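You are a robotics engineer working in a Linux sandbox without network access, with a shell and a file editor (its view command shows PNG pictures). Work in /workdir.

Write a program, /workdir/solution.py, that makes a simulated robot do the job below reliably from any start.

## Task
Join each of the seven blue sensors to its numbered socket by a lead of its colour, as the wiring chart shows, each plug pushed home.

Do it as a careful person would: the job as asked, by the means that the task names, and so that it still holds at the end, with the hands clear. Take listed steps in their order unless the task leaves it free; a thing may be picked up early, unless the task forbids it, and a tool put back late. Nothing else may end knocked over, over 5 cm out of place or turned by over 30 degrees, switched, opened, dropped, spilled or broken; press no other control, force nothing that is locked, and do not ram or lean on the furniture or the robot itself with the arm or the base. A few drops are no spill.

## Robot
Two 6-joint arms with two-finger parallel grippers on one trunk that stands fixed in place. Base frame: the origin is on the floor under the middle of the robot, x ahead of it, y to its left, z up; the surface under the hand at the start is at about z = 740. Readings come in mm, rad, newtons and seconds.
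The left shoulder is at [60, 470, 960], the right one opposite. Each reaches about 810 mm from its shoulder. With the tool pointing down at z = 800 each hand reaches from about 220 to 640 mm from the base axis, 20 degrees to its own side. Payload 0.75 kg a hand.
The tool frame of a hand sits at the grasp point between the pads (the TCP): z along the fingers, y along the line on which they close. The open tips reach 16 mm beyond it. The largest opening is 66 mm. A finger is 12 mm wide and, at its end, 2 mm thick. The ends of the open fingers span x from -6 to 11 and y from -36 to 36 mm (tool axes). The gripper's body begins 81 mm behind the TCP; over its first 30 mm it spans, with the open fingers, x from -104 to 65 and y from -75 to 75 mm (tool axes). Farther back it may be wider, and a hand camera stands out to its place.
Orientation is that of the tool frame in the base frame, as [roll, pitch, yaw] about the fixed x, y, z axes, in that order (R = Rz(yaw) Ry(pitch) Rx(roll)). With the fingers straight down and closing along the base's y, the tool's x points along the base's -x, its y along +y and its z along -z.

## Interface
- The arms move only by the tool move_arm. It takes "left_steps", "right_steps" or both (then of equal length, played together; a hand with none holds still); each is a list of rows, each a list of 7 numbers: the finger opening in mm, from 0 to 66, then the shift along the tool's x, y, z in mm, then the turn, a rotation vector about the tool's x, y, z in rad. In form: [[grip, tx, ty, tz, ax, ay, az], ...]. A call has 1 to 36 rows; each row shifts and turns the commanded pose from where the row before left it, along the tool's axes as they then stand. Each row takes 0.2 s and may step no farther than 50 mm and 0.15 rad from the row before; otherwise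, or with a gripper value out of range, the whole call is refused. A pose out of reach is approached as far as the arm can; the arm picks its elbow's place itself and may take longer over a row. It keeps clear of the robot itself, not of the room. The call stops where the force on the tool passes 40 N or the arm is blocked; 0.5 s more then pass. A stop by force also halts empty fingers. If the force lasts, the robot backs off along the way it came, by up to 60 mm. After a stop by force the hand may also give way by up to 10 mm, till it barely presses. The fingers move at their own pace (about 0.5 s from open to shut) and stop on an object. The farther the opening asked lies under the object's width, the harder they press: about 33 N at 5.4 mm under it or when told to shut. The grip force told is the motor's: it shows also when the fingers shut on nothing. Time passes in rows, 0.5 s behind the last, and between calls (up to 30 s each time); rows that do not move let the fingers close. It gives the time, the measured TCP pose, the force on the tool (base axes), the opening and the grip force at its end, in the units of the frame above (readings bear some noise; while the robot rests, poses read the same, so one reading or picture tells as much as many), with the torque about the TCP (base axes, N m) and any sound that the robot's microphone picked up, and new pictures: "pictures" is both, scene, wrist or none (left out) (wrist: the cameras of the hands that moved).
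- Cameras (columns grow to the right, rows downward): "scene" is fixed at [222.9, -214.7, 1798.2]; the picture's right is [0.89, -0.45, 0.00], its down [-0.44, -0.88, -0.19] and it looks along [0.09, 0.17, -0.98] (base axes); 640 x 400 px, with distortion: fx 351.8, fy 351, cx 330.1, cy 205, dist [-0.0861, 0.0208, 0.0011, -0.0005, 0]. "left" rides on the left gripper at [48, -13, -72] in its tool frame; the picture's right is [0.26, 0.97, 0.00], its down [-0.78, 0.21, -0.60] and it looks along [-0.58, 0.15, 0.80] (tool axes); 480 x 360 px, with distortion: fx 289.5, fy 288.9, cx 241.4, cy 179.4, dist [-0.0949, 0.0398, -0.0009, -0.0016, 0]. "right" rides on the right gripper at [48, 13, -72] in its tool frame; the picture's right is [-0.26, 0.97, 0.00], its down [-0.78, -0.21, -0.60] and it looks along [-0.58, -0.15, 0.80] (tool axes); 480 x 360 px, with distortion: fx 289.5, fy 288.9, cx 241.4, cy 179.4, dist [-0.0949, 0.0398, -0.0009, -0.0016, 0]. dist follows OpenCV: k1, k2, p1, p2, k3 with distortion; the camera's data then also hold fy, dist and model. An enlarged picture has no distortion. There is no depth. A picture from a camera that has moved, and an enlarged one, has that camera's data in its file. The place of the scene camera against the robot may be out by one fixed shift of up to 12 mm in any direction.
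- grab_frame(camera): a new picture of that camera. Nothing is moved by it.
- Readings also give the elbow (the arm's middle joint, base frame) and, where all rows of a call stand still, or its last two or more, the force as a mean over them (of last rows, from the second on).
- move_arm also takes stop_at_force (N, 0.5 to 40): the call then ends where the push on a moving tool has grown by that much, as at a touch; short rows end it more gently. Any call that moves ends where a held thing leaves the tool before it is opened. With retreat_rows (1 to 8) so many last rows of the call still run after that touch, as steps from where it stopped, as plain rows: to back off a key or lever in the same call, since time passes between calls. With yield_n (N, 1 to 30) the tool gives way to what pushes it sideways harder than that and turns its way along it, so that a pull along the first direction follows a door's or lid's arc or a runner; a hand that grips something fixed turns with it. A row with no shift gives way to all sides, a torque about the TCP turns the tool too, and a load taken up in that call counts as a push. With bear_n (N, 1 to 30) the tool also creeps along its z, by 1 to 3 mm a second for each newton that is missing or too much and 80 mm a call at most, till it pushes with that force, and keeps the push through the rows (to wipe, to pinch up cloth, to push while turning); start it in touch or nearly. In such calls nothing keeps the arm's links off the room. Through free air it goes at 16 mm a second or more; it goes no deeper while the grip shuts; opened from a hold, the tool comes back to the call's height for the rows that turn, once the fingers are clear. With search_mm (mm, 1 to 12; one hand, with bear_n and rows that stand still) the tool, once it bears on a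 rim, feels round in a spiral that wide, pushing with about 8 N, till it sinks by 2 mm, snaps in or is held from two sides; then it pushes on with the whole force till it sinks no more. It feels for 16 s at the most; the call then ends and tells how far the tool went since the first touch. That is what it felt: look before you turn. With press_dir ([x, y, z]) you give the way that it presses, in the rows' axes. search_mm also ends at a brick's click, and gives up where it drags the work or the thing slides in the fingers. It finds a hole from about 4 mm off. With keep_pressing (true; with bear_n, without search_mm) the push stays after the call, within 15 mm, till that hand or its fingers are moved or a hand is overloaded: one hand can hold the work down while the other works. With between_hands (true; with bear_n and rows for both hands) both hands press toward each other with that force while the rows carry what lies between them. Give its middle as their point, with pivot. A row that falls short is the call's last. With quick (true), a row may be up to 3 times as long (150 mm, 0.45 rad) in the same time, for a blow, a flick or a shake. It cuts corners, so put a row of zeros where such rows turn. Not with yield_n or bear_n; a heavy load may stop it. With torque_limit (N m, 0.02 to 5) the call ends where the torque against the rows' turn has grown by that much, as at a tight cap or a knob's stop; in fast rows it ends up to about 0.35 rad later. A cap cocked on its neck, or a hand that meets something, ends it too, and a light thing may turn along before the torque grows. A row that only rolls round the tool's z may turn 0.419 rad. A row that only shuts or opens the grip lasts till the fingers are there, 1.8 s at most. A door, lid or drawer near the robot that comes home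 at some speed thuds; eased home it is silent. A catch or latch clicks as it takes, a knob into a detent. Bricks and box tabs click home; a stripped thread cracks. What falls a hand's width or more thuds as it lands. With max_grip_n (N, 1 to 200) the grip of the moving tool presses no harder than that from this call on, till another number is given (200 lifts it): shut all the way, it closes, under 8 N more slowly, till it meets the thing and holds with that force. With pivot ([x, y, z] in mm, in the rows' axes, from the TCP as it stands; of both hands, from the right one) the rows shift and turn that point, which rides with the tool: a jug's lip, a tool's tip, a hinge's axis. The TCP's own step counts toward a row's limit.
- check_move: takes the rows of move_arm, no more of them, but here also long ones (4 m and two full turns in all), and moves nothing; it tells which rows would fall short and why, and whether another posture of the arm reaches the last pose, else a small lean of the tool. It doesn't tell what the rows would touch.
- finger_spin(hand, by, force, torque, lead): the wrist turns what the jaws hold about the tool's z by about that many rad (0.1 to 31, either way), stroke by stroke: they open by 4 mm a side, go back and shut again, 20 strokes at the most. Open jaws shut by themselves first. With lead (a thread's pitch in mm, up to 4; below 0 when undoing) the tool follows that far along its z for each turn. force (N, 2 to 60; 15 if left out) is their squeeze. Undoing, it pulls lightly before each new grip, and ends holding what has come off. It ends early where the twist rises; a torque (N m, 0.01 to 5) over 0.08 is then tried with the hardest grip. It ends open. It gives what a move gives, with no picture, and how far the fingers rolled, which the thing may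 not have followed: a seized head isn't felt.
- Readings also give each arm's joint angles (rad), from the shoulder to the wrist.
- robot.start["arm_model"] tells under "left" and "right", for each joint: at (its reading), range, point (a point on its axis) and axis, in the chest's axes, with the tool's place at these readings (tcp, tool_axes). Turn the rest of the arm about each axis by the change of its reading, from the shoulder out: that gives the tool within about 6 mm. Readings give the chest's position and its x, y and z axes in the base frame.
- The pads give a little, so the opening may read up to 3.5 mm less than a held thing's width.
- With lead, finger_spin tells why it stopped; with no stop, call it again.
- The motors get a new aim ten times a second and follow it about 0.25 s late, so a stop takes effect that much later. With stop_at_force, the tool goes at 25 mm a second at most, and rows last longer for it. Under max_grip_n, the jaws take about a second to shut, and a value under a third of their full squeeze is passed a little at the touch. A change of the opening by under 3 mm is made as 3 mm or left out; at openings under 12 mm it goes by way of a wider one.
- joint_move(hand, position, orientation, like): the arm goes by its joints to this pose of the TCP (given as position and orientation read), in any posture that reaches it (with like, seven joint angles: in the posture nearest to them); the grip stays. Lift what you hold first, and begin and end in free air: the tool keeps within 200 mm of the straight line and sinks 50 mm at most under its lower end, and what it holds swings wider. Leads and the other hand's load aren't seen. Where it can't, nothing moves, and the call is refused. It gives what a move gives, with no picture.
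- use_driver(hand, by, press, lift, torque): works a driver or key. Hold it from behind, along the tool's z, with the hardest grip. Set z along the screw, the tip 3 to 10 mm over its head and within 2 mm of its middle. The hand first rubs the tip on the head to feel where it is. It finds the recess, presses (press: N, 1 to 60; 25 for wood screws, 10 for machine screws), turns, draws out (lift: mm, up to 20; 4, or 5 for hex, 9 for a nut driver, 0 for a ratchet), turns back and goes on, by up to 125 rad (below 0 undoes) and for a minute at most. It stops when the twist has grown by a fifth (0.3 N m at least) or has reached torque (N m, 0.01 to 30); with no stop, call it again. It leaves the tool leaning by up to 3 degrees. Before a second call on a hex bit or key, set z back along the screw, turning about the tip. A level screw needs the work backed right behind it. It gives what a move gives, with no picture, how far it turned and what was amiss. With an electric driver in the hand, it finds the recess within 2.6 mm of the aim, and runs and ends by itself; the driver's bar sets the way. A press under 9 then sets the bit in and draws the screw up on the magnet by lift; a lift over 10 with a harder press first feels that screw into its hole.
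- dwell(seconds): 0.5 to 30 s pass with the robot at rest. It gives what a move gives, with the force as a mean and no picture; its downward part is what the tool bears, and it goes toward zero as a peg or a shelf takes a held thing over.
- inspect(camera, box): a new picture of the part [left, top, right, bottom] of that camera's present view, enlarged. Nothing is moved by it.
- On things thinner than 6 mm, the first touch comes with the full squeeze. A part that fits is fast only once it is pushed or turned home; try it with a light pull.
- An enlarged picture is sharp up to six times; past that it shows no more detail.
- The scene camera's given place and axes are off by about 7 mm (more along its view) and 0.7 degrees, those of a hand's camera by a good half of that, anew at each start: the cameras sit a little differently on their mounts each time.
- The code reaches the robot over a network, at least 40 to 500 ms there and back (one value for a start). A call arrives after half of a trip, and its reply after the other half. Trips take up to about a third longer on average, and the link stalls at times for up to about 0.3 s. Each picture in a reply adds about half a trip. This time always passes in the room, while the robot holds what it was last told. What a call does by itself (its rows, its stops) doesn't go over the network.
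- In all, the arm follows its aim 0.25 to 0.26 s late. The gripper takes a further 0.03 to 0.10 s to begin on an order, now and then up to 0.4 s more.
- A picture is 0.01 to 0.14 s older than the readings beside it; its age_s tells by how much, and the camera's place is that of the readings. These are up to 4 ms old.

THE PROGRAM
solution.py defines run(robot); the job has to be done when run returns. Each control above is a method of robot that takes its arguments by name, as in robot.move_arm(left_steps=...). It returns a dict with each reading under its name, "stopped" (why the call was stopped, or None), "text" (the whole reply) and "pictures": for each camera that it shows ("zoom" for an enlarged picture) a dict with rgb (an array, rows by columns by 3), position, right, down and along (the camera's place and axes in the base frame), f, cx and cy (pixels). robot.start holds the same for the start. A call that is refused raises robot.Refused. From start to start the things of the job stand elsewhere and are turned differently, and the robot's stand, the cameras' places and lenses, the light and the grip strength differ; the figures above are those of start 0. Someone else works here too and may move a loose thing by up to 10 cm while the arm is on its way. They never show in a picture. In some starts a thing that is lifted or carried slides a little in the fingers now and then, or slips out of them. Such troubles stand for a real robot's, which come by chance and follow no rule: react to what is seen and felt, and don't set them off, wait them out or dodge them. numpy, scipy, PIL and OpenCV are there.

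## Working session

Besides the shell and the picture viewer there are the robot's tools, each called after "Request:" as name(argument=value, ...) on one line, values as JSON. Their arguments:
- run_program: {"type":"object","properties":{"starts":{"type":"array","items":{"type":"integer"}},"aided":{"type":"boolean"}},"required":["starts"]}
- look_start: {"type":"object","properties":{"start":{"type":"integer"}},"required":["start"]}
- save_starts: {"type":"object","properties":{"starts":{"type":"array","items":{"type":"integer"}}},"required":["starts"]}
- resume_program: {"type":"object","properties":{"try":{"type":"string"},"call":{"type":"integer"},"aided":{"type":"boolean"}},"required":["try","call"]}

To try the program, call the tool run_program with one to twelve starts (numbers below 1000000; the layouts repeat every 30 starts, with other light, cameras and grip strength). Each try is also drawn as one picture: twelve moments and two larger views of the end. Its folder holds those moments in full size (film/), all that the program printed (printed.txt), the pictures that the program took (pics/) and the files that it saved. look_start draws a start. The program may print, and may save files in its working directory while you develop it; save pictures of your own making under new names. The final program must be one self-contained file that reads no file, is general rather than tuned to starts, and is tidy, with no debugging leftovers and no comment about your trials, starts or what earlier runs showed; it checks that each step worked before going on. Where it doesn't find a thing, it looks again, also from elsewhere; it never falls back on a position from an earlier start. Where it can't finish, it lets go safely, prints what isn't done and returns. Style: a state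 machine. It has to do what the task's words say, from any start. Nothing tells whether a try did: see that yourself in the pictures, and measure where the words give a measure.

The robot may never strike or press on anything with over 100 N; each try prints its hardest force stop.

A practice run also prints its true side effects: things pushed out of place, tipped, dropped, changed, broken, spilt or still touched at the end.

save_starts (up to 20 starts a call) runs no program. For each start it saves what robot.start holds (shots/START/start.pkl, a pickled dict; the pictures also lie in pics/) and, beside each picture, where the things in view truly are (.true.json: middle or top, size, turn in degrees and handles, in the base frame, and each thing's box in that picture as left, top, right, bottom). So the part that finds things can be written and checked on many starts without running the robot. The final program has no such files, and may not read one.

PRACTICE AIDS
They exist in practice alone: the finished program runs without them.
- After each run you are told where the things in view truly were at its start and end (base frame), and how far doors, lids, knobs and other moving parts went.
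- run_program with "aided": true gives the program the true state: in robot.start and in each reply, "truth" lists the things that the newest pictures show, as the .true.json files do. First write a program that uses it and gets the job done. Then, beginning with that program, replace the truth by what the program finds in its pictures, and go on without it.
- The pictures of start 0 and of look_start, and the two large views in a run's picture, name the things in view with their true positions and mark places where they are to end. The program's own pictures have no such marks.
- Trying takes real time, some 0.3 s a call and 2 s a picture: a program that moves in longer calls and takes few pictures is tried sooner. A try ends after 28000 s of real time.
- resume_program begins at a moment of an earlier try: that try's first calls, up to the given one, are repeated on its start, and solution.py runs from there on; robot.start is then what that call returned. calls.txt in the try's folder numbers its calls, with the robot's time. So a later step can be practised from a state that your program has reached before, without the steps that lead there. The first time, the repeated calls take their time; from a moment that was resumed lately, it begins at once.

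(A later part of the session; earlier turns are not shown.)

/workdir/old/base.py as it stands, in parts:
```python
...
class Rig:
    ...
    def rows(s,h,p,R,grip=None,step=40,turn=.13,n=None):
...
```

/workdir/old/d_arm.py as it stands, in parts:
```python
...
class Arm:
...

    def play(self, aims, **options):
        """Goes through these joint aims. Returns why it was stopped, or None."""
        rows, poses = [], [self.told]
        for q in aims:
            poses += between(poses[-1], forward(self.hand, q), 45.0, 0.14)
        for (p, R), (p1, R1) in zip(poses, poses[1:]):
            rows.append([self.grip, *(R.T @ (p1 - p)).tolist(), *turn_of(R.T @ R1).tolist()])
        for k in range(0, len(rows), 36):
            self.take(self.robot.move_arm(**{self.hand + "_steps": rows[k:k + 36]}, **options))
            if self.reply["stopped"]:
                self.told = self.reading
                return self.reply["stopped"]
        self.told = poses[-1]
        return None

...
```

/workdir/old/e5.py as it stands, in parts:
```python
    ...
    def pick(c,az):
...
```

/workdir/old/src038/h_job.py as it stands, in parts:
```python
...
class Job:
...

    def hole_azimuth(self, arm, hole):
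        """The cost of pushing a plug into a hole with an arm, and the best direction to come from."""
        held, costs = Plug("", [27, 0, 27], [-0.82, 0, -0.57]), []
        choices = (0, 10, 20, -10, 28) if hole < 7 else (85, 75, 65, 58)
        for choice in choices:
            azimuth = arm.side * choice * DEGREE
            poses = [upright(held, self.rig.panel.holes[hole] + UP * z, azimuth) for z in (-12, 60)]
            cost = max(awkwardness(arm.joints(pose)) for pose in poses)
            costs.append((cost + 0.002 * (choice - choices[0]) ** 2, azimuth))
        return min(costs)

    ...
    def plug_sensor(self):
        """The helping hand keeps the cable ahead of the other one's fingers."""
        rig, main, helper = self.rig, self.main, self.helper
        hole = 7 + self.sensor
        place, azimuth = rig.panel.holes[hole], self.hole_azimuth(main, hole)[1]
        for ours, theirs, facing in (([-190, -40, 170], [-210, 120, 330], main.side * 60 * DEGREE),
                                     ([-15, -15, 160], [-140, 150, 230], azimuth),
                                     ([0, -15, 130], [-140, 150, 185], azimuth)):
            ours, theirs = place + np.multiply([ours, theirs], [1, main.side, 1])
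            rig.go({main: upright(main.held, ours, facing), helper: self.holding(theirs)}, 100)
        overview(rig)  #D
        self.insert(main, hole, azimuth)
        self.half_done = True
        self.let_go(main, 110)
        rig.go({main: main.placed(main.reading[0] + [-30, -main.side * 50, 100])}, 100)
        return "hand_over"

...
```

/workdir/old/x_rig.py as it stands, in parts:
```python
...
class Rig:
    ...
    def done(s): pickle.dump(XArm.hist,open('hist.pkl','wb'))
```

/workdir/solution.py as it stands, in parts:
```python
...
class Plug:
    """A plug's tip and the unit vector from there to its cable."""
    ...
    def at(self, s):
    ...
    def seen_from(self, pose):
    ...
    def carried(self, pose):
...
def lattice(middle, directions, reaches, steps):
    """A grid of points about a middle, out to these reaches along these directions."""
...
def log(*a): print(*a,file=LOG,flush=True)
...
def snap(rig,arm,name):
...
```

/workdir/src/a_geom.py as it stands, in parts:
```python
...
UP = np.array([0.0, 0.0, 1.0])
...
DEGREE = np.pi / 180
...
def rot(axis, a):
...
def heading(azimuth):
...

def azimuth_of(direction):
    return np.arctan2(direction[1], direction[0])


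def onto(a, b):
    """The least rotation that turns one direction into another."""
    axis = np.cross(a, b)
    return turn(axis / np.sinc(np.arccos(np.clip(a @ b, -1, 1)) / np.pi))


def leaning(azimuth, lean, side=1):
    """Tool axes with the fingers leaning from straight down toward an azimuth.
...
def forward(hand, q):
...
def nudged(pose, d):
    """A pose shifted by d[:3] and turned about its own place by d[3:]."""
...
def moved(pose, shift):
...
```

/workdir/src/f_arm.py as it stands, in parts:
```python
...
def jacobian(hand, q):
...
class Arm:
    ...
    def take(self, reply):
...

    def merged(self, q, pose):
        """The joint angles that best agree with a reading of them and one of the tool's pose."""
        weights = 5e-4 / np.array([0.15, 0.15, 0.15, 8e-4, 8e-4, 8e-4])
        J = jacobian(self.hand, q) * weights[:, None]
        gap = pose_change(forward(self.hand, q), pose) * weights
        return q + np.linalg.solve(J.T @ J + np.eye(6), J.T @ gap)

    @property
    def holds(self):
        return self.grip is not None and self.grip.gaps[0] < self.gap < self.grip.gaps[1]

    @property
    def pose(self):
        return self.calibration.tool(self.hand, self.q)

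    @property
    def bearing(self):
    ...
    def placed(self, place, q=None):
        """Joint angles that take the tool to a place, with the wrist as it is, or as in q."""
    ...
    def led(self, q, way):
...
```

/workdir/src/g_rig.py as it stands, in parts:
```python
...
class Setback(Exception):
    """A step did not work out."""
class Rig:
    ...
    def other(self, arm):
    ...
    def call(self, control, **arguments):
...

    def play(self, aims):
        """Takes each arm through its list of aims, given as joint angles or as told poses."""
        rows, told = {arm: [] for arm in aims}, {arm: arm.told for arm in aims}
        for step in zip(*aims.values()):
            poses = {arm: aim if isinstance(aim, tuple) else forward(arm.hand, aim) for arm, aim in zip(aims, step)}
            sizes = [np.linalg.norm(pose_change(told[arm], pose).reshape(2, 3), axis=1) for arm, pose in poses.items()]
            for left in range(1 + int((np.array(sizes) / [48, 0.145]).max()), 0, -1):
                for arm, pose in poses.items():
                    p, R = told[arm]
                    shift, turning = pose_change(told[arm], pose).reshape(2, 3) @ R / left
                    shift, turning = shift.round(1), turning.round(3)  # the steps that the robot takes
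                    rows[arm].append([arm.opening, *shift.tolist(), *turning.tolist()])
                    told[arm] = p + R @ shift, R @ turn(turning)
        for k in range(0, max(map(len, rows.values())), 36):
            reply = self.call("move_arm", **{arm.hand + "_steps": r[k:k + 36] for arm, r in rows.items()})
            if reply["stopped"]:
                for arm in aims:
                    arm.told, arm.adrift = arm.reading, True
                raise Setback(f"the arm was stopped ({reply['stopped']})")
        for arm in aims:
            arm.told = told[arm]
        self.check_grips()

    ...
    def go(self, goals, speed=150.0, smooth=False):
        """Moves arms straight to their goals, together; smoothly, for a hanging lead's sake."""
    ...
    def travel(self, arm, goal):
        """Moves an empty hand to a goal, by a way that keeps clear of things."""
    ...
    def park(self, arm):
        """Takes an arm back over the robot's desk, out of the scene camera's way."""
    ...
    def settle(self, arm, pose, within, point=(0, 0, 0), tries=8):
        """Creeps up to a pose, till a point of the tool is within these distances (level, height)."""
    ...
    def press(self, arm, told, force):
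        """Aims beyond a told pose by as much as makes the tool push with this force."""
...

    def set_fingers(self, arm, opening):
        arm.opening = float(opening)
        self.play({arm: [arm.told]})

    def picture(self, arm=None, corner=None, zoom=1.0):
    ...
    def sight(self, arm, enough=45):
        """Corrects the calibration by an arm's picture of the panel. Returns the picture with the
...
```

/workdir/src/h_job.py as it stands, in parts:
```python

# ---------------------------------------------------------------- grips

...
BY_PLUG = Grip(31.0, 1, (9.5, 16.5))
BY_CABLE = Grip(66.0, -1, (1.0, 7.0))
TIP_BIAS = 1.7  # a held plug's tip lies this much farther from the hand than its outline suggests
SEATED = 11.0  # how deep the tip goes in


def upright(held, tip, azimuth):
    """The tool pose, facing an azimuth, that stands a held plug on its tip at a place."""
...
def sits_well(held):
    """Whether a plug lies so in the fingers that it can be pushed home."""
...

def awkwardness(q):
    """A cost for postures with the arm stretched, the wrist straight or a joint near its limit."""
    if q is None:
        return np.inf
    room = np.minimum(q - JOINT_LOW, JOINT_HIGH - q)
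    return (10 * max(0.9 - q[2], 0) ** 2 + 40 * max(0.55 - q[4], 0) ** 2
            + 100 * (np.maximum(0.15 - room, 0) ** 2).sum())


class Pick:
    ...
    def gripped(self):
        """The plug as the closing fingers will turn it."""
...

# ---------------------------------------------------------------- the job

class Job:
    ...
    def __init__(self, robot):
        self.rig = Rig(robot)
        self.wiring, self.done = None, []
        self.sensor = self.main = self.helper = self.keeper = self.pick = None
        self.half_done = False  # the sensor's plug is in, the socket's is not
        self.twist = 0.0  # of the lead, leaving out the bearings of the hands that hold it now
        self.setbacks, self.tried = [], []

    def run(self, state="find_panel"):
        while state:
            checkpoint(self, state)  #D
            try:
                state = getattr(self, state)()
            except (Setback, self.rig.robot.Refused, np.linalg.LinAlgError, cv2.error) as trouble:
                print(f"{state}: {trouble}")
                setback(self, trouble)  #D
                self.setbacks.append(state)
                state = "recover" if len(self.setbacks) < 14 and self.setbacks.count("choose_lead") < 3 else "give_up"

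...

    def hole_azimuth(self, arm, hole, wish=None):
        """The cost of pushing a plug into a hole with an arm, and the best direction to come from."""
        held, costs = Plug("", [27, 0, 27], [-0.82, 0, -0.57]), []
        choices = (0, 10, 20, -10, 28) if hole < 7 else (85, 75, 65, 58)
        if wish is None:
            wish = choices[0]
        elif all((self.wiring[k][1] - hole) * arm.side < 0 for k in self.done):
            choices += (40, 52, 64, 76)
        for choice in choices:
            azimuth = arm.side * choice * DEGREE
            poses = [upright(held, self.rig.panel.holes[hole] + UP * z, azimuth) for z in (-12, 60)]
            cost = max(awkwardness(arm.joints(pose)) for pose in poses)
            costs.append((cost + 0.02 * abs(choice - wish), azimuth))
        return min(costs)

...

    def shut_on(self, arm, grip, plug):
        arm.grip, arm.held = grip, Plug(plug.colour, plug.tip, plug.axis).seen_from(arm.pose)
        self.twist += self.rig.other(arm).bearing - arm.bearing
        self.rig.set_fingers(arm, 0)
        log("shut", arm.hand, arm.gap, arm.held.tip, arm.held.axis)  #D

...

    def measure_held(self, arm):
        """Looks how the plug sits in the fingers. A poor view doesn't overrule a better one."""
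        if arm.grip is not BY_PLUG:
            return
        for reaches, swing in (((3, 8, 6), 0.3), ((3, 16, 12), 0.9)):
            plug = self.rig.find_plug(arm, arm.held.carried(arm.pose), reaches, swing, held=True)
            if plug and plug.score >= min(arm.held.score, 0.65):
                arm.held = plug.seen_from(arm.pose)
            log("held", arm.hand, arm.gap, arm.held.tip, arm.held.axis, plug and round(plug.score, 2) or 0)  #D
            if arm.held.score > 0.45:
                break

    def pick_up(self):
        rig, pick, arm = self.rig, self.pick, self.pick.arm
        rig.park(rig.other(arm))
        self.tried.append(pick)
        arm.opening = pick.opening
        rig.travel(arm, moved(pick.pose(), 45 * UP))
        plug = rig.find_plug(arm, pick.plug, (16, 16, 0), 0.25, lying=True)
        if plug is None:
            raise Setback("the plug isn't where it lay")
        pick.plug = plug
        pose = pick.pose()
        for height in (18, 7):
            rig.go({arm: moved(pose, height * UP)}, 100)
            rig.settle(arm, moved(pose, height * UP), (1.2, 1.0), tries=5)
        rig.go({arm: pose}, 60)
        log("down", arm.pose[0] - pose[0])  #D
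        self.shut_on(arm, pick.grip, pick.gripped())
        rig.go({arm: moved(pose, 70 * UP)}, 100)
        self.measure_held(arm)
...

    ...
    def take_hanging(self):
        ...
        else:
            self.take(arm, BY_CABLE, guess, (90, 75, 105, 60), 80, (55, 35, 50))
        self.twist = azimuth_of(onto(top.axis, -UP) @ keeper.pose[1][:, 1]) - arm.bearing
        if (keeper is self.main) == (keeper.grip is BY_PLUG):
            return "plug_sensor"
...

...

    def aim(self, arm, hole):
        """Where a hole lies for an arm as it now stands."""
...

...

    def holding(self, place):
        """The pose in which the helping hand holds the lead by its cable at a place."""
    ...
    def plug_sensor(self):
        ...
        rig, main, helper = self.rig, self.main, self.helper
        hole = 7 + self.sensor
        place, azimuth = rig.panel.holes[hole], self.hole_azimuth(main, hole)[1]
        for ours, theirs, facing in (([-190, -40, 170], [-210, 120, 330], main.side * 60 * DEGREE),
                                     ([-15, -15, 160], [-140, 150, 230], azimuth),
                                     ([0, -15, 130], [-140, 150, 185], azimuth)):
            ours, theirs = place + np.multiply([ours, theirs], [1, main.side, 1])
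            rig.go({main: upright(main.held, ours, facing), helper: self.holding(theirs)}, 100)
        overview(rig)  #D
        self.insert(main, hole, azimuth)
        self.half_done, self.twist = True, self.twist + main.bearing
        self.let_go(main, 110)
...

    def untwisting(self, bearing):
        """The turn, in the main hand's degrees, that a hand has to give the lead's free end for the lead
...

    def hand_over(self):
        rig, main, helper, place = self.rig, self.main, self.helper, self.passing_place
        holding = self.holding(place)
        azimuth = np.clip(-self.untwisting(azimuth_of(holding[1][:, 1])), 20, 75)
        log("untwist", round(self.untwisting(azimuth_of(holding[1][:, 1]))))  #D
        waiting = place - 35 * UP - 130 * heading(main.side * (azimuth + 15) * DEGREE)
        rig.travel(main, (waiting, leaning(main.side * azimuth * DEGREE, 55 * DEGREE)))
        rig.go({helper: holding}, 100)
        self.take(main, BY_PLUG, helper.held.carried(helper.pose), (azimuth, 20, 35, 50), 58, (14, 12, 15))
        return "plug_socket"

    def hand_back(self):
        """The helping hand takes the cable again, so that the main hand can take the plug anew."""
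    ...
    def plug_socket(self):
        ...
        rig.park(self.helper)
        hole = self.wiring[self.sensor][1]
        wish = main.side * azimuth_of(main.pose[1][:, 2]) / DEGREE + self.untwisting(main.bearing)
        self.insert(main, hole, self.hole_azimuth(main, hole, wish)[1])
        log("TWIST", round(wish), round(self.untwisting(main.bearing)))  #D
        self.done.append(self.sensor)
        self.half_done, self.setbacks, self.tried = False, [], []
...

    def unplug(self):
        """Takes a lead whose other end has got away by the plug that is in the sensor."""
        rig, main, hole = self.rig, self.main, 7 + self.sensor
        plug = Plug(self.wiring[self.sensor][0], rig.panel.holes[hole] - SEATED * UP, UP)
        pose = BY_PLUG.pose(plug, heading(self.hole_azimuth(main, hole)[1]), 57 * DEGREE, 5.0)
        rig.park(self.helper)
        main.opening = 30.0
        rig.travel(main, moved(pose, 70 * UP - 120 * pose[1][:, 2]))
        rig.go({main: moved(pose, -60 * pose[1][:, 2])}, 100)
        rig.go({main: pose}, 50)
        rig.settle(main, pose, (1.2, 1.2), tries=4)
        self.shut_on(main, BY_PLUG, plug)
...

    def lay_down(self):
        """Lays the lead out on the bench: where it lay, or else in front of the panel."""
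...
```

View /workdir/v/a.png

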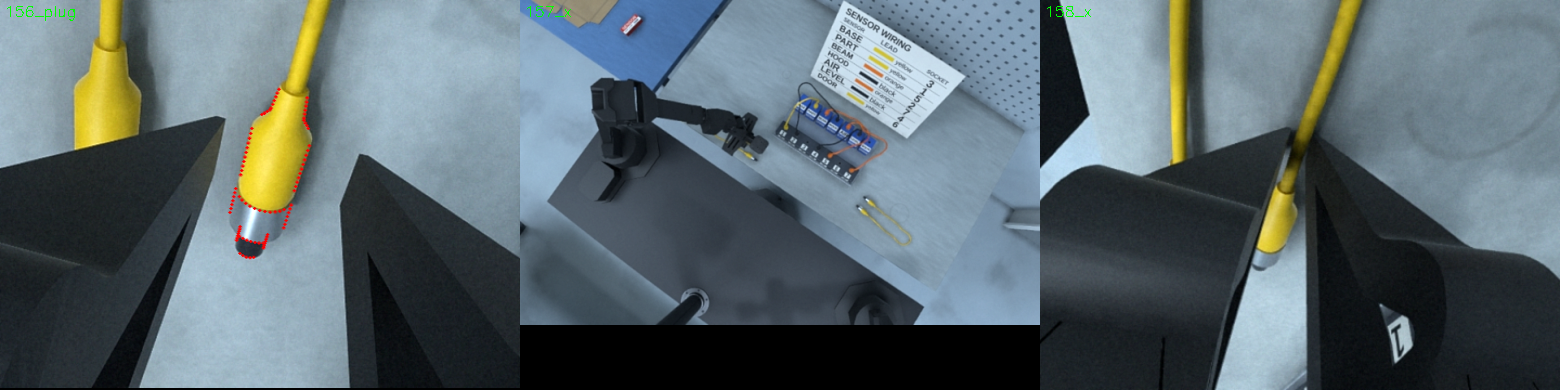

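```bash
cd /workdir && cp -r src old/src045 && python3 - <<'E'
s=open('src/h_job.py').read()
def cut(s,a,b):
    i=s.index(a); j=s.index(b,i); return s[:i]+s[j:], s[i:j]
def rep(s,a,b):
    assert a in s,a
    return s.replace(a,b)
# ---- take the twist logic out
s=rep(s,'''        self.twist = 0.0  # of the lead, leaving out the bearings of the hands that hold it now
''','')
s=rep(s,'def hole_azimuth(self, arm, hole, wish=None):','def hole_azimuth(self, arm, hole):')
s,_=cut(s,'        if wish is None:','        for choice in choices:')
s=rep(s,"0.02 * abs(choice - wish)","0.002 * (choice - choices[0]) ** 2")
s=rep(s,'''        self.twist += self.rig.other(arm).bearing - arm.bearing
''','')
s=rep(s,'''        self.twist = azimuth_of(onto(top.axis, -UP) @ keeper.pose[1][:, 1]) - arm.bearing
''','')
s=rep(s,"self.half_done, self.twist = True, self.twist + main.bearing","self.half_done = True")
s,_=cut(s,'    def untwisting','    def hand_over')
s,_=cut(s,'    def hand_over','    def hand_back')
s=rep(s,'    def hand_back','''    def hand_over(self):
        rig, main, helper, place = self.rig, self.main, self.helper, self.passing_place
        waiting = place - 35 * UP - 130 * heading(main.side * 35 * DEGREE)
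        rig.travel(main, (waiting, leaning(main.side * 20 * DEGREE, 55 * DEGREE)))
        rig.go({helper: self.holding(place)}, 100)
        self.take(main, BY_PLUG, helper.held.carried(helper.pose), (20, 35, 50), 58, (14, 12, 15))
        return "plug_socket"

    def hand_back''')
s,_=cut(s,'        wish = main.side','        self.done.append')
s=rep(s,'        self.done.append','''        self.work_at(hole).insert()
        self.done.append''')
s=rep(s,'''        hole = self.wiring[self.sensor][1]
        self.work_at(hole).insert()''','''        self.work_at(self.wiring[self.sensor][1]).insert()''')
# ---- hand methods go to the rig
s,hand=cut(s,'    def shut_on','    def pick_up')
s,_=cut(s,'    def aim(self','    def holding')
s=rep(s,'    def holding','''    def work_at(self, hole):
        return HoleWork(self.rig, self.main, hole, self.hole_azimuth(self.main, hole)[1])

    def holding''')
for m in ('shut_on','let_go','measure_held'): s=s.replace('self.'+m,'rig.'+m)
s=rep(s,'''        hole = 7 + self.sensor
        place, azimuth = rig.panel.holes[hole], self.hole_azimuth(main, hole)[1]
''','''        work = self.work_at(7 + self.sensor)
''')
s=rep(s,"[-140, 150, 230], azimuth)","[-140, 150, 230], work.azimuth)")
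s=rep(s,"[-140, 150, 185], azimuth)","[-140, 150, 185], work.azimuth)")
s=rep(s,"ours, theirs = place + np","ours, theirs = work.place + np")
s=rep(s,"        self.insert(main, hole, azimuth)\n","        work.insert()\n")
s=rep(s,"rig.shut_on(arm, pick.grip, pick.gripped())","rig.shut_on(arm, pick.grip, pick.gripped(), gently=True)")
s,_=cut(s,'    def unplug','    def lay_down')
s=rep(s,'    def lay_down','''    def unplug(self):
        """Takes a lead whose other end has got away by the plug that is in the sensor."""
        rig, main = self.rig, self.main
        rig.park(self.helper)
        if self.work_at(7 + self.sensor).unplug(self.wiring[self.sensor][0]):
            self.half_done, self.keeper = False, main
            return "hang_lead"
        self.half_done = False
        return "choose_lead"

    def lay_down''')
s,grips=cut(s,'# ---------------------------------------------------------------- grips','TIP_BIAS')
s,picks=cut(s,'TIP_BIAS','# ---------------------------------------------------------------- the job')
picks,hole=cut(picks,'TIP_BIAS','def awkwardness')
open('src/j_job.py','w').write(s)
open('src/h_pick.py','w').write('\n\n# ---------------------------------------------------------------- taking a lead from the bench\n\n'+picks.rstrip()+'\n')
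f=open('src/f_arm.py').read()
f,_=cut(f,'    @property\n    def bearing','    @property\n    def camera')
f+='\n\n'+grips.split('\n',2)[2].rstrip()+'\n'
open('src/f_arm.py','w').write(f)
a=open('src/a_geom.py').read(); a,_=cut(a,'def azimuth_of','def onto'); open('src/a_geom.py','w').write(a)
g=open('src/g_rig.py').read()
g=rep(g,'def play(self, aims):','def play(self, aims, **options):')
g=rep(g,'''            reply = self.call("move_arm", **{arm.hand + "_steps": r[k:k + 36] for arm, r in rows.items()})''','''            steps = {arm.hand + "_steps": rows[arm][k:k + 36] for arm in rows}
            reply = self.call("move_arm", **steps, **options)''')
g=rep(g,'''    def set_fingers(self, arm, opening):
        arm.opening = float(opening)
        self.play({arm: [arm.told]})
''','''    def set_fingers(self, arm, opening, grip=None, force=200):
        arm.opening, arm.grip = float(opening), grip
        self.play({arm: [arm.told]}, max_grip_n=force)

    def shut_on(self, arm, grip, plug, gently=False):
        """Grips a lead; gently, where the fingertips may brush the bench."""
        if gently:
            self.set_fingers(arm, 0, force=7)
        arm.held = Plug(plug.colour, plug.tip, plug.axis).seen_from(arm.pose)
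        self.set_fingers(arm, 0, grip)
        log("shut", arm.hand, arm.gap, arm.held.tip, arm.held.axis)  #D

    def let_go(self, arm, back):
        arm.held = None
        self.set_fingers(arm, 28)
        p, R = arm.reading
        self.go({arm: arm.placed(p - back * R[:, 2])}, 100)
''')
m=hand[hand.index('    def measure_held'):].replace('self.rig.','self.')
g=g.rstrip()+'\n\n'+m.rstrip()+'\n'
open('src/g_rig.py','w').write(g)
open('src/i_hole.py','w').write('''

# ---------------------------------------------------------------- plugging and unplugging

'''+hole+'''class HoleWork:
    """The work of one hand at one hole of the panel, coming from an azimuth."""

    def __init__(self, rig, arm, hole, azimuth):
        self.rig, self.arm, self.hole, self.azimuth = rig, arm, hole, azimuth
        self.place, self.ahead = rig.panel.holes[hole], heading(azimuth)
        self.touching = None  # the told pose at which the plug's tip is level with the hole's rim
        self.middle = None  # where the hole's middle was felt, from where it was seen

    def aim(self):
        """Looks where the hole lies for the arm as it now stands."""
        if view := self.rig.sight(self.arm):
            p, R = self.arm.camera
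            self.place = p + R @ ((self.rig.panel.holes[self.hole] - view.p) @ view.R)

    def miss(self, along=0.0):
        """How far a point of the held plug is from where it would be with the tip at the hole."""
        return self.arm.held.carried(self.arm.pose).at(along) - along * UP - self.place + TIP_BIAS * self.ahead

    @property
    def depth(self):
        return -self.miss()[2]

    def hover(self, height, back=0.0, speed=100):
        tip = self.place + height * UP - back * self.ahead
        self.rig.go({self.arm: upright(self.arm.held, tip, self.azimuth)}, speed)

    def insert(self):
        """Pecks lightly at the hole with the held plug till it enters, and then pushes it home. Each
        touch may shift the plug in the fingers, so it is measured anew for each peck."""
        rig, arm = self.rig, self.arm
        spots = lattice(np.zeros(3), np.eye(3)[:2], (3.5, 3.5), (0.25, 0.25))
        near = np.linalg.norm(spots[:, None] - spots, axis=2) < 1.2
        chances = 1 / (1 + (spots ** 2).sum(1) / 2) ** 2.5
        hindered = False
        for attempt in range(12):
            self.hover(130 if attempt == 0 or hindered else 32, 15)
            arm.held.score = min(0.8 * arm.held.score, 0.5)
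            rig.measure_held(arm)
            if not sits_well(arm.held):
                raise Setback("the plug has shifted in the fingers")
            if hindered:  # coming in low pushes a cable aside that lies over the hole
                self.hover(110, 70)
                self.hover(14, 70)
                self.hover(14, -4, 50)
            target = spots[(near @ chances).argmax()]
            landed = self.peck(target)
            log("  peck", self.hole, target, landed)  #D
            hindered = landed[2] > 1 or np.linalg.norm((landed - target)[:2]) > 2.5 or attempt % 4 == 3
            if landed[2] < 2.5 and np.hypot(*landed[:2]) < 3.5:
                if not self.enters():
                    chances *= 1 - 0.6 * (np.linalg.norm((spots - landed)[:, :2], axis=1) < 1.2)
                elif self.push_home():
                    log("SEATED", self.hole, arm.hand, arm.held.colour, self.miss() @ rot(2, self.azimuth))  #D
                    return
                self.pull_out()
            snap(rig, arm, "fail")  #D
        raise Setback("the plug doesn't go home")

    def peck(self, target):
        """Tries the way down in the air first, and then lets the tip down on a spot near the hole.
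        Returns where it has landed."""
        rig, arm = self.rig, self.arm
        self.hover(32)
        self.aim()
        self.hover(12, TIP_BIAS, 50)
        told = moved(arm.told, -4 * UP)
        rig.peck(arm, told)
        self.aim()
        rig.measure_held(arm)
        told, rig.heard = moved(told, target - self.miss() - 3.5 * UP), ""
        rig.peck(arm, told)
        landed = self.miss()
        self.touching, self.middle = moved(told, (3.5 - landed[2]) * UP), (target + landed) / 2
        return landed

    def bear(self, force, advance):
        """Pushes the plug with a force, expecting it to go so much deeper, and keeps the grip over the
        hole's middle, lest the plug jam. The elbow is left out of that: it sticks in so small a move."""
        arm = self.arm
        self.rig.press(arm, moved(self.touching, -min(self.depth + advance, 10.5) * UP), -force * UP)
        drift, tilt = (self.miss(31.0) - self.middle)[:2], np.cross(arm.held.carried(arm.pose).axis, UP)
        J, weights = jacobian(arm.hand, arm.q) * [1, 1, 0, 1, 1, 1], np.array([1, 1, 1, 25, 25, 8])
        change = np.linalg.lstsq(J * weights[:, None], np.r_[-drift, 0, tilt] * weights, rcond=None)[0]
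        self.touching = nudged(self.touching, 0.8 * J @ change)
        log("    push", force, round(self.depth, 1), drift, np.degrees(arm.held.carried(arm.pose).axis[:2]), self.rig.heard)  #D

    def enters(self):
        for force, least in ((5, 1.6), (10, 4.2)):
            self.bear(force, 2.0)
            if self.depth < least:
                return False
        return True

    def push_home(self):
        """Pushes harder and harder till the plug snaps in. One that sticks is gripped anew."""
        for attempt in range(4):
            for force in (5, 10, 14, 17, 20, 23)[0 if attempt else 2:]:
                if "snap" not in self.rig.heard:
                    self.bear(force, 0.8)
            self.rig.press(self.arm, moved(self.touching, -self.depth * UP), 2 * UP)
            if "snap" in self.rig.heard:
                return True
            snap(self.rig, self.arm, "fail")  #D
            self.grip_standing(self.arm.held.colour, min(self.depth, DETENT))
        return False

    def standing(self, colour, depth):
        """A plug that stands in the hole, and the tool pose that grips it."""
        plug = Plug(colour, self.place - depth * UP - TIP_BIAS * self.ahead, UP)
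        return plug, BY_PLUG.pose(plug, self.ahead, 57 * DEGREE, 5.0)

    def grip_standing(self, colour, depth):
        rig, arm = self.rig, self.arm
        plug, pose = self.standing(colour, depth)
        rig.set_fingers(arm, 22)
        rig.go({arm: moved(pose, 6 * UP)}, 50)
        rig.go({arm: pose}, 50)
        rig.settle(arm, pose, (1.0, 1.2), tries=4)
        rig.shut_on(arm, BY_PLUG, plug, gently=True)
        sinking = np.linalg.solve(jacobian(arm.hand, arm.q), np.r_[-5 * UP, 0, 0, 0])
        self.touching = moved(forward(arm.hand, arm.led(arm.q, sinking)), depth * UP)
        self.middle = self.miss(31.0)

    def pull_out(self):
        """Pulls harder and harder till the plug is out: a plain lift would cant it in the hole."""
        for force in (-8, -14, -20, -26, -32, -38, -44):
            if self.depth < 1.6:
                return
            self.bear(force, -2.0)
        if self.depth > 1.6:
            raise Setback("the plug doesn't come out")

    def unplug(self, colour):
        """Takes a seated plug out of the hole. Returns False if there is none."""
        rig, arm = self.rig, self.arm
        pose = self.standing(colour, SEATED)[1]
        arm.opening = 8.0
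        rig.travel(arm, moved(pose, 70 * UP - 120 * pose[1][:, 2]))
        rig.go({arm: moved(pose, -45 * pose[1][:, 2])}, 100)
        self.aim()
        try:
            self.grip_standing(colour, SEATED)
        except Setback:
            if arm.adrift:
                raise
            rig.let_go(arm, 110)
            return False
        self.pull_out()
        self.hover(100, 0, 60)
        rig.measure_held(arm)
        return True
''')
p='src/i_hole.py'; s=open(p).read()
s=rep(s,"SEATED = 11.0  # how deep the tip goes in\n","DETENT, SEATED = 7.0, 11.0  # how deep the tip goes till it meets the catch, and till it is home\n")
open(p,'w').write(s)
E
rm src/h_job.py; ./mk 0; python3 -m pyflakes solution.py 2>/dev/null | head; tail -22 src/f_arm.py | head -8; grep -n "arm.grip = \|\.grip = " src/*.py
```

```text
1969 solution.py
        self.lead[0] += miss * np.where(way < 0, 1, 0.5)
        self.lead[1] += miss * np.where(way > 0, 1, 0.5)


class Grip:
    """A way to hold a lead: the place (mm from the plug's tip), whether the tip points to the hand
    camera's side (1) or away from it (-1), and the finger gaps that show it to be held."""

src/f_arm.py:51:        self.grip = self.held = None
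src/g_rig.py:174:        arm.opening, arm.grip = float(opening), grip
src/j_job.py:409:        arm.grip = None
```

```bash
cd /workdir && sed -i 's/for force in (-8, -14, -20, -26, -32, -38, -44):/for force in (-8, -14, -20, -26, -32):/' src/i_hole.py && ./mk 0 && cat sm pk
```

```text
1969 solution.py
#!/usr/bin/env python3
# sm RUN: one line per lead
import sys,glob,re
for d in sorted(glob.glob(f'runs/{sys.argv[1]}*')):
    print('##',d[5:],end=''); n=0
    for l in open(d+'/log.txt'):
        w=l.split()
        if not w: continue
        if w[0]=='CHOSE': print(f'\n s{w[1]} {w[2][0]} c{w[3]} {w[4][0]}{w[5][:2]}',end=' ')
        elif w[0]=='==' : t=w[2]; print('swap' if w[1]=='swap' else '',end=''); st=w[1]
        elif w[0]=='peck': n+=1
        elif w[0]=='SEATED': print(f'[{n}p {t}]',end=' '); n=0
        elif w[0]=='SETBACK': print(f'\n   !{st} {t} '+' '.join(w[1:])[:48],end=' ')
        elif w[0]=='NOTE': print('{'+' '.join(w[1:])[:40]+'}',end=' ')
        elif 'Setback:' in w[0] or 'Error' in w[0]: print(f'\n   EXC {st} {t} {n}p',' '.join(w)[:130],end='')
    print()
#!/bin/bash
cat runs/$1*/log.txt | grep -v "cand\|^   p[0-9]\|^sight\|^  File\|^    [a-oq-z^]\|^watch" | sed 's/right //; s/  */ /g; s/\[ /[/g; s/ \]/]/g; s/heard: //; s/\(\.[0-9]\)[0-9]\b/\1/g' | cut -c1-${3:-110} | tr '\n' ';' | sed 's/; push /|/g; s/; T / T/g' | tr ';' '\n' | sed -n "${2:-1,\$}p"
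```

Request:
run_program(starts=[74,75,76,77])

```text
start 74: the program ran to its end; ended at 1371 s after 803 calls; force stops 1, the hardest at 40 N; side effects: none; picture: runs/046_start74/film.png
truly, at the start (base frame, mm): yellow sensor lead middle [297.0, 299.0, 749.0]; yellow plug middle [271.0, 188.0, 747.0], turned 176.0 degrees; yellow plug middle [311.0, 185.0, 747.0], turned 175.0 degrees; yellow sensor lead middle [289.0, -327.0, 745.0]; yellow plug middle [288.0, -215.0, 748.0], turned -35.0 degrees; yellow plug middle [333.0, -223.0, 747.0], turned 154.0 degrees; orange sensor lead middle [314.0, 368.0, 743.0]; orange plug middle [328.0, 253.0, 747.0], turned -157.0 degrees; orange plug middle [367.0, 264.0, 747.0], turned -162.0 degrees; black sensor lead middle [408.0, -281.0, 743.0]; black plug middle [421.0, -166.0, 747.0], turned 167.0 degrees; black plug middle [459.0, -176.0, 747.0], turned -17.0 degrees; orange sensor lead middle [432.0, 381.0, 743.0]; orange plug middle [410.0, 268.0, 747.0], turned -2.0 degrees; orange plug middle [450.0, 267.0, 747.0], turned -180.0 degrees; black sensor lead middle [534.0, 416.0, 743.0]
truly, at the end (base frame, mm): yellow sensor lead middle [486.0, -32.0, 906.0]; yellow plug middle [535.0, -82.0, 811.0], turned -3.0 degrees; yellow plug middle [419.0, -38.0, 797.0], turned -106.0 degrees; yellow sensor lead middle [487.0, 119.0, 908.0]; yellow plug middle [535.0, 182.0, 811.0], turned 169.0 degrees; yellow plug middle [419.0, 94.0, 797.0], turned 112.0 degrees; orange sensor lead middle [462.0, 54.0, 904.0]; orange plug middle [419.0, 6.0, 797.0], turned 111.0 degrees; orange plug middle [535.0, 94.0, 811.0], turned -83.0 degrees; black sensor lead middle [512.0, 149.0, 867.0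]; black plug middle [535.0, 51.0, 812.0], turned 41.0 degrees; black plug middle [420.0, 139.0, 797.0], turned 104.0 degrees; orange sensor lead middle [508.0, -95.0, 847.0]; orange plug middle [420.0, -83.0, 797.0], turned 78.0 degrees; orange plug middle [535.0, 5.0, 812.0], turned 132.0 degrees; black sensor lead middle [488.0, 27.0, 906.0]
pick_up: the arm was stopped (stopped in row 1 (right hand): the force on the tool passed its limit at 40 N (the readings are from after the stop); the commanded pose is now the measured one)
done [3, 4, 5, 6, 2, 1, 0] t1371#803 1137

start 75: the program ran to its end; ended at 1693 s after 986 calls; force stops 0; side effects: none; picture: runs/046_start75/film.png
truly, at the start (base frame, mm): yellow sensor lead middle [338.0, 271.0, 743.0]; yellow plug middle [345.0, 155.0, 747.0], turned 12.0 degrees; yellow plug middle [384.0, 164.0, 747.0], turned -166.0 degrees; yellow sensor lead middle [367.0, -383.0, 743.0]; yellow plug middle [344.0, -269.0, 747.0], turned -180.0 degrees; yellow plug middle [384.0, -268.0, 747.0], turned 2.0 degrees; orange sensor lead middle [417.0, 251.0, 745.0]; orange plug middle [416.0, 137.0, 749.0], turned 53.0 degrees; orange plug middle [458.0, 149.0, 747.0], turned -153.0 degrees; black sensor lead middle [505.0, -500.0, 743.0]; black plug middle [482.0, -386.0, 747.0], turned -179.0 degrees; black plug middle [521.0, -385.0, 747.0], turned 3.0 degrees; orange sensor lead middle [533.0, 251.0, 743.0]; orange plug middle [512.0, 139.0, 747.0], turned -2.0 degrees; orange plug middle [549.0, 135.0, 747.0], turned -177.0 degrees; black sensor lead middle [678.0, 227.0, 743.0]
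truly, at the end (base frame, mm): yellow sensor lead middle [517.0, -229.0, 910.0]; yellow plug middle [585.0, -232.0, 811.0], turned -48.0 degrees; yellow plug middle [469.0, -188.0, 797.0], turned -125.0 degrees; yellow sensor lead middle [530.0, -12.0, 911.0]; yellow plug middle [585.0, 32.0, 811.0], turned 55.0 degrees; yellow plug middle [470.0, -56.0, 797.0], turned 94.0 degrees; orange sensor lead middle [565.0, -225.0, 840.0]; orange plug middle [470.0, -232.0, 797.0], turned 78.0 degrees; orange plug middle [585.0, -144.0, 811.0], turned 142.0 degrees; black sensor lead middle [563.0, -3.0, 863.0]; black plug middle [585.0, -99.0, 811.0], turned 86.0 degrees; black plug middle [470.0, -12.0, 797.0], turned 78.0 degrees; orange sensor lead middle [562.0, -142.0, 836.0]; orange plug middle [470.0, -144.0, 797.0], turned 70.0 degrees; orange plug middle [585.0, -56.0, 811.0], turned 133.0 degrees; black sensor lead middle [519.0, -142.0, 821.0]
pick_up: the plug isn't where it lay
plug_sensor: the plug has shifted in the fingers
plug_sensor: the plug has shifted in the fingers
done [1, 2, 3, 4, 0, 5, 6] t1693#986 1528

start 76: the program ran to its end; ended at 1376 s after 757 calls; force stops 0; side effects: none; picture: runs/046_start76/film.png
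truly, at the start (base frame, mm): yellow sensor lead middle [345.0, 271.0, 743.0]; yellow plug middle [297.0, 180.0, 747.0], turned -41.0 degrees; yellow plug middle [328.0, 155.0, 747.0], turned -43.0 degrees; yellow sensor lead middle [306.0, -288.0, 743.0]; yellow plug middle [280.0, -174.0, 747.0], turned -178.0 degrees; yellow plug middle [320.0, -172.0, 747.0], turned 4.0 degrees; orange sensor lead middle [421.0, 380.0, 743.0]; orange plug middle [366.0, 278.0, 747.0], turned 163.0 degrees; orange plug middle [404.0, 265.0, 747.0], turned 162.0 degrees; black sensor lead middle [425.0, -329.0, 743.0]; black plug middle [416.0, -213.0, 747.0], turned 174.0 degrees; black plug middle [456.0, -216.0, 747.0], turned -5.0 degrees; orange sensor lead middle [488.0, 341.0, 743.0]; orange plug middle [458.0, 230.0, 747.0], turned -6.0 degrees; orange plug middle [497.0, 226.0, 747.0], turned 175.0 degrees; black sensor lead middle [617.0, 337.0, 743.0]
truly, at the end (base frame, mm): yellow sensor lead middle [478.0, -150.0, 872.0]; yellow plug middle [419.0, -88.0, 797.0], turned -131.0 degrees; yellow plug middle [535.0, -133.0, 811.0], turned -74.0 degrees; yellow sensor lead middle [478.0, 93.0, 911.0]; yellow plug middle [535.0, 132.0, 811.0], turned 53.0 degrees; yellow plug middle [419.0, 44.0, 797.0], turned 106.0 degrees; orange sensor lead middle [510.0, -47.0, 870.0]; orange plug middle [535.0, 44.0, 811.0], turned -86.0 degrees; orange plug middle [420.0, -44.0, 797.0], turned -71.0 degrees; black sensor lead middle [492.0, -4.0, 891.0]; black plug middle [535.0, -88.0, 811.0], turned 159.0 degrees; black plug middle [419.0, 0.0, 797.0], turned 89.0 degrees; orange sensor lead middle [512.0, -136.0, 848.0]; orange plug middle [420.0, -133.0, 797.0], turned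 72.0 degrees; orange plug middle [535.0, -45.0, 812.0], turned 133.0 degrees; black sensor lead middle [462.0, -11.0, 833.0]
plug_sensor: the plug has shifted in the fingers
done [4, 3, 5, 6, 2, 1, 0] t1376#757 1157

start 77: the program ran to its end; ended at 1425 s after 781 calls; force stops 0; side effects: none; picture: runs/046_start77/film.png
truly, at the start (base frame, mm): yellow sensor lead middle [334.0, 270.0, 743.0]; yellow plug middle [315.0, 156.0, 747.0], turned 0.0 degrees; yellow plug middle [355.0, 156.0, 747.0], turned -179.0 degrees; yellow sensor lead middle [439.0, -352.0, 750.0]; yellow plug middle [362.0, -266.0, 747.0], turned -150.0 degrees; yellow plug middle [396.0, -246.0, 747.0], turned 30.0 degrees; orange sensor lead middle [430.0, 271.0, 745.0]; orange plug middle [398.0, 163.0, 749.0], turned 38.0 degrees; orange plug middle [439.0, 161.0, 747.0], turned -170.0 degrees; black sensor lead middle [403.0, -442.0, 743.0]; black plug middle [427.0, -329.0, 747.0], turned 148.0 degrees; black plug middle [464.0, -343.0, 747.0], turned -21.0 degrees; orange sensor lead middle [525.0, 251.0, 743.0]; orange plug middle [505.0, 137.0, 747.0], turned 0.0 degrees; orange plug middle [545.0, 136.0, 747.0], turned -178.0 degrees; black sensor lead middle [591.0, 254.0, 743.0]
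truly, at the end (base frame, mm): yellow sensor lead middle [515.0, -234.0, 909.0]; yellow plug middle [585.0, -233.0, 811.0], turned -59.0 degrees; yellow plug middle [469.0, -188.0, 797.0], turned -115.0 degrees; yellow sensor lead middle [536.0, -21.0, 910.0]; yellow plug middle [469.0, -56.0, 797.0], turned -106.0 degrees; yellow plug middle [585.0, 32.0, 811.0], turned -120.0 degrees; orange sensor lead middle [507.0, -165.0, 902.0]; orange plug middle [585.0, -144.0, 811.0], turned -165.0 degrees; orange plug middle [469.0, -232.0, 797.0], turned -108.0 degrees; black sensor lead middle [497.0, -93.0, 858.0]; black plug middle [470.0, -12.0, 797.0], turned -108.0 degrees; black plug middle [585.0, -100.0, 811.0], turned 75.0 degrees; orange sensor lead middle [563.0, -160.0, 861.0]; orange plug middle [585.0, -57.0, 812.0], turned -39.0 degrees; orange plug middle [471.0, -145.0, 797.0], turned -114.0 degrees; black sensor lead middle [543.0, -100.0, 890.0]
done [0, 1, 2, 3, 4, 5, 6] t1425#781 1149
```

```bash
cd /workdir && cat > sm2 <<'E'
#!/usr/bin/env python3
# sm2 RUN: one line per start: sensor, pecks/force at snap for each plug, setbacks
import sys,glob
for d in sorted(glob.glob(f'runs/{sys.argv[1]}*')):
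    print(d[5:].replace('_start','/'),end=':'); n=0; f=''; st=''
    for l in open(d+'/log.txt'):
        w=l.split()
        if not w: continue
        if w[0]=='CHOSE': print(f' s{w[1]}'+(f'(c{float(w[3]):.0f})' if float(w[3])>4 else ''),end=' ')
        elif w[0]=='==' : t='#'+w[2].split('#')[1]; st=w[1]; print({'unplug':'UNPLUG ','lay_down':'LAY ','hand_back':'BACK ','give_up':'GIVEUP '}.get(st,''),end='')
        elif w[0]=='peck': n+=1
        elif w[0]=='push': f=w[1]
        elif w[0]=='shut' and st.startswith('plug'): print('R',end='')
        elif w[0]=='SEATED': print((f'{n}p' if n>1 else '')+f,end=','); n=0
        elif w[0]=='SETBACK': print(f'\n   !{st}{t} '+' '.join(w[1:]).split('|')[0].split('(')[0][:36],end=' ')
        elif w[0]=='NOTE' and 'stopped in' not in l: print('{'+' '.join(w[1:])[:70]+'}',end=' ')
        elif 'Error' in w[0]: print(f'\n   EXC {st} {t}',' '.join(w)[:130],end='')
    print()
E
chmod +x sm2; ./sm2 046; grep -h "push 14\|push 17" runs/046*/log.txt | tr -d '[]' | awk '{d=sqrt($4*$4+$5*$5); n++; s+=d*d; if(d>1.2)b++} END{print n, sqrt(s/n), b}'; grep -h "push 14\|push 17" runs/045*/log.txt | tr -d '[]' | awk '{d=sqrt($4*$4+$5*$5); n++; s+=d*d; if(d>1.2)b++} END{print n, sqrt(s/n), b}'
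```

```text
046/74: s3 2p17,14, s4 20,14, s5 20,20, s6 17,14, s2 17,14, s1 14,17, s0 
   !pick_up#659 the arm was stopped   s0 17,14,
046/75: s1 17,17, s2 17,14, s3 17,17, s4 17,17, s0 17,17, s5(c8) 
   !pick_up#549 the plug isn't where it lay   s5(c13) 
   !plug_sensor#613 the plug has shifted in the fingers  RRRRRRRR
   !plug_sensor#640 the plug has shifted in the fingers  4p17,14, s6 17,17,
046/76: s4 17,17, s3 17,17, s5 
   !plug_sensor#272 the plug has shifted in the fingers  17,17, s6 17,2p14, s2 17,17, s1 17,17, s0 17,17,
046/77: s0 17,17, s1 20,17, s2 17,17, s3 17,14, s4 17,17, s5(c5) 17,14, s6 14,17,
116 0.539469 1
54 0.992301 14
```

```bash
cd /workdir && ./pk 046_start75 '/choose_lead t[0-9]*#5[34]/,/SEATED/' 150 | sed 's/-0\.0/0/g; s/0\.0/0/g' | grep -v "^take\|^leads" | awk 'NR<46'; ./pk 046_start76 '/take_hanging t[0-9]*#2[56]/,/SEATED/' 150 | head -16
```

```text
== choose_lead t966#539
survey 7.7 s101 y0.8 y0.8 b0.6 y0.5 b0.4 b0.4 y0.3
CHOSE 5 7.7 left 66.0 black [665.4 81.8 747.2] [70 15.0 -24.0]
== pick_up t974#549
SETBACK the plug isn't where it lay | l [682.0 143.0 797.0] 25.2 r [-144.0 -242.0 1089.0] 27.5
== recover t993#554
== choose_lead t998#555
survey 12.6 s105 y0.8 y0.8 b0.6 y0.5 y0.4 b0.4 b0.4 y0.3
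CHOSE 5 12.6 left 31.0 black [664.4 80.8 747.2] [55.0 42.0 -14.0]
== pick_up t1004#565
down [3.2 -0.7 6.5]
shut left 13.3 [24.5 1.6 28.6] [-0.8 0 -0.5]
held left 13.3 [33.0 1.2 34.9] [-0.8 0 -0.5] 0.8
== hang_lead t1037#580
== take_hanging t1060#584
shut 13.3 [29.7 -0.5 22.6] [-0.8 0 -0.5]
held 13.3 [30.9 0.1 23.0] [-0.8 0 -0.5] 0.6
== hang_lead t1076#596
== take_hanging t1096#602
shut left 2.4 [-63.8 0 17.0] [0.9 0 -0.1]
== plug_sensor t1115#613
held 13.3 [34.9 2.4 5.6] [-0.9 0 0] 0.5
SETBACK the plug has shifted in the fingers | l [459.0 -45.0 977.0] 2.4 r [596.0 -212.0 958.0] 13.3
== recover t1127#622
== hang_lead t1127#622
== take_hanging t1141#627
shut 13.3 [28.8 -0.7 22.2] [-0.8 0 -0.5]
held 13.3 [28.7 0.3 22.6] [-0.8 0 -0.5] 0.9
== plug_sensor t1165#640
held 13.3 [28.6 0 22.7] [-0.8 0 -0.5] 0.5
held 13.3 [28.6 0 22.7] [-0.8 0 -0.5] 0
 peck 12 [0 0 0] [0 -0.2 -2.5]|5 4.0 [0.4 0] [0.9 0.4] |10 6.2 [0.4 0.2] [0.5 0.4] |14 7.1 [0.4 0.6] [0.1 0] |17 7.4 [0.3 1.0] [0 -0.1] |20 7.4 [0.5 1.0] [-0.1 -0.1] |23 7.5 [0.4 1.0] [-0.2 -0.1] 
shut 12.9 [29.5 0.6 22.7] [-0.8 0 -0.5]|5 5.6 [0.1 0] [0.1 0] |10 5.7 [0.1 0] [0.2 0] |14 6.2 [0.2 0] [0.3 0] |17 6.5 [0.3 0] [0.3 0] |20 6.7 [0.2 0.1] [0.1 0] |23 6.9 [0.5 0.1] [0 0.1] 
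shut 13.3 [27.8 0.2 22.1] [-0.8 0 -0.5]|5 6.4 [0.1 -0.1] [0.2 -0.1] |10 6.4 [0.3 -0.1] [0.3 0] |14 6.6 [0.4 -0.1] [0.3 0] |17 6.8 [0.6 -0.1] [0.3 0] |20 6.9 [0.5 -0.1] [0.2 0] |23 8.2 [0.2 0.3] [-0.6 0.3] 
shut 13.3 [29.2 0.1 22.5] [-0.8 0 -0.5]|5 5.5 [0.2 -0.2] [0 0.2] |10 5.7 [0.4 -0.2] [0.4 0] |14 6.0 [0.5 -0.5] [0.5 -0.1] |17 6.3 [0.5 -0.5] [0.2 0] |20 6.6 [0.7 0] [0 0] |23 6.7 [0.6 0.1] [-0.1 0.2] 
shut 13.3 [28.0 0.5 22.0] [-0.8 0 -0.5]|-8 4.4 [0 0.1] [0.1 -0.2] |-14 0.6 [0.8 0.4] [0.9 -0.5] 
held 13.3 [29.3 0.4 21.3] [-0.8 0 -0.4] 0.2
held 13.3 [29.3 0.4 21.4] [-0.8 0 -0.4] 0.3
held 13.3 [29.3 0.4 21.2] [-0.8 0 -0.4] 0.3
held 13.3 [31.7 1.1 17.4] [-0.9 0 -0.4] 0.3
 peck 12 [0 0 0] [0.2 -0.5 -0.6]|5 0.7 [2.2 3.3] [1.6 6.1] 
held 13.3 [29.3 0.3 21.2] [-0.8 0 -0.4] 0.6
held 13.3 [29.2 0.3 21.1] [-0.8 0 -0.4] 0.3
 peck 12 [-0.2 0.2 0] [0.1 -1.0 -1.8]|5 3.2 [0.4 -0.3] [0.6 0.2] |10 6.5 [0.4 -0.4] [0.9 0.2] |14 7.8 [0.3 -0.2] [0.1 0.2] |17 8.2 [0.4 0.7] [-0.5 0] |20 8.1 [0.6 0.8] [-0.2 0] |23 8.1 [0.4 0.9] [-0.1 0] 
shut 13.3 [27.6 -0.8 21.6] [-0.8 0 -0.5]|5 5.5 [0.6 0] [0 0.1] |10 6.0 [0.8 0] [0 0.1] |14 6.7 [0.9 -0.1] [0 0.1] |17 7.0 [0.9 -0.2] [0 0] |20 7.7 [0.7 0] [-0.2 0] |23 7.7 [0.7 -0.1] [-0.3 0.1] 
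== take_hanging t481#260
take 0.0 [0.0 -1.0 0.0]
shut left 2.3 [-61.2 -1.6 16.6] [0.9 0.0 -0.1]
== plug_sensor t498#272
held 13.2 [33.0 2.6 0.7] [-1.0 -0.0 0.0] 0.3
held 13.2 [33.0 2.6 0.7] [-1.0 -0.0 0.0] 0.3
SETBACK the plug has shifted in the fingers | l [389.0 52.0 976.0] 2.3 r [525.0 -119.0 957.0] 13.2
== recover t510#282
== hang_lead t510#282
== take_hanging t528#287
take 0.0 [0.8 0.5 0.0]
shut 13.0 [27.6 0.4 22.9] [-0.8 0.0 -0.5]
held 13.0 [27.8 0.1 23.2] [-0.8 -0.0 -0.5] 0.7
== plug_sensor t556#302
held 13.0 [27.8 0.1 23.2] [-0.8 -0.0 -0.5] 0.3
held 13.0 [27.8 0.1 23.1] [-0.8 -0.0 -0.5] 0.2
```

```bash
cd /workdir && ls runs/046_start75 | grep "_fail\|_x" | tr '\n' ' '; ls runs/046_start76 | grep "_x" | tr '\n' ' '; grep -A3 "plug_sensor t498" runs/046_start76/log.txt | cut -c1-60; grep -B3 -A12 "plug_sensor t1165" runs/046_start75/log.txt | grep "^   p"; cat t19.py
```

```text
p103_x.pkl p104_x.pkl p120_x.pkl p121_x.pkl p122_x.pkl p132_fail.pkl p133_fail.pkl p134_fail.pkl p135_fail.pkl p136_fail.pkl p141_fail.pkl p144_fail.pkl p145_fail.pkl p146_fail.pkl p147_fail.pkl p148_fail.pkl p151_x.pkl p152_x.pkl p153_x.pkl p050_x.pkl p051_x.pkl p052_x.pkl == plug_sensor t498#272
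   cand 1.0 0.6 0.34 [-0.21 -0.44 0.10] [-0.01 -0.00 1.00]
   cand 1.5 0.62 0.37 [-1.34 -7.4 5.2] [0.10 0.57 0.81]
   cand 1.5 0.2 0.09 [-2.4 -3.1 -9.2] [-0.16 -0.40 0.90]
   p128
   p130
   p131
from dev import *
ims=[]
for a in sys.argv[2:]:
    s,ns=a.split(':')
    for n in ns.split(','):
        v=lv(glob.glob(f'runs/{sys.argv[1]}_start{s}/p{int(n):03d}_*.pkl')[0])
        k=316/v.size[0]; im=cv2.resize(v.rgb[:,:,::-1],None,fx=k,fy=k,interpolation=cv2.INTER_AREA)
        if hasattr(v,'guess'): drawplug(im,v,mkplug(v.best or v.guess),k,(0,0,255) if v.best else (255,0,255))
        cv2.putText(im,f'{s} {n} '+(f'{v.best[3]:.2f}' if getattr(v,'best',None) else ''),(4,16),0,.5,(0,255,0),2); ims.append(im)
sheet(ims,'v/a.png',6)
```

```bash
cd /workdir && ls runs/046_start76 | grep "p04[5-9]" | tr '\n' ' '; ls runs/046_start75 | grep "p11[5-9]\|p12[5-9]" | tr '\n' ' '; sed -i 's/k=316/k=int(os.environ.get("W",316))/; s/^from dev import \*/from dev import *\nimport os/; s/sheet(ims,.v\/a.png.,6)/sheet(ims,"v\/a.png",int(os.environ.get("C",6)))/' t19.py; W=460 C=4 python3 t19.py 046 75:127,132,136,141 76:47,48,51,52 && echo ok
```

```text
p045_plug.pkl p046_plug.pkl p047_s.pkl p048_plug.pkl p049_plug.pkl p115_plug.pkl p116_plug.pkl p117_plug.pkl p118_s.pkl p119_plug.pkl p125_plug.pkl p126_plug.pkl p127_plug.pkl p128_plug.pkl p129_s.pkl ok
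```

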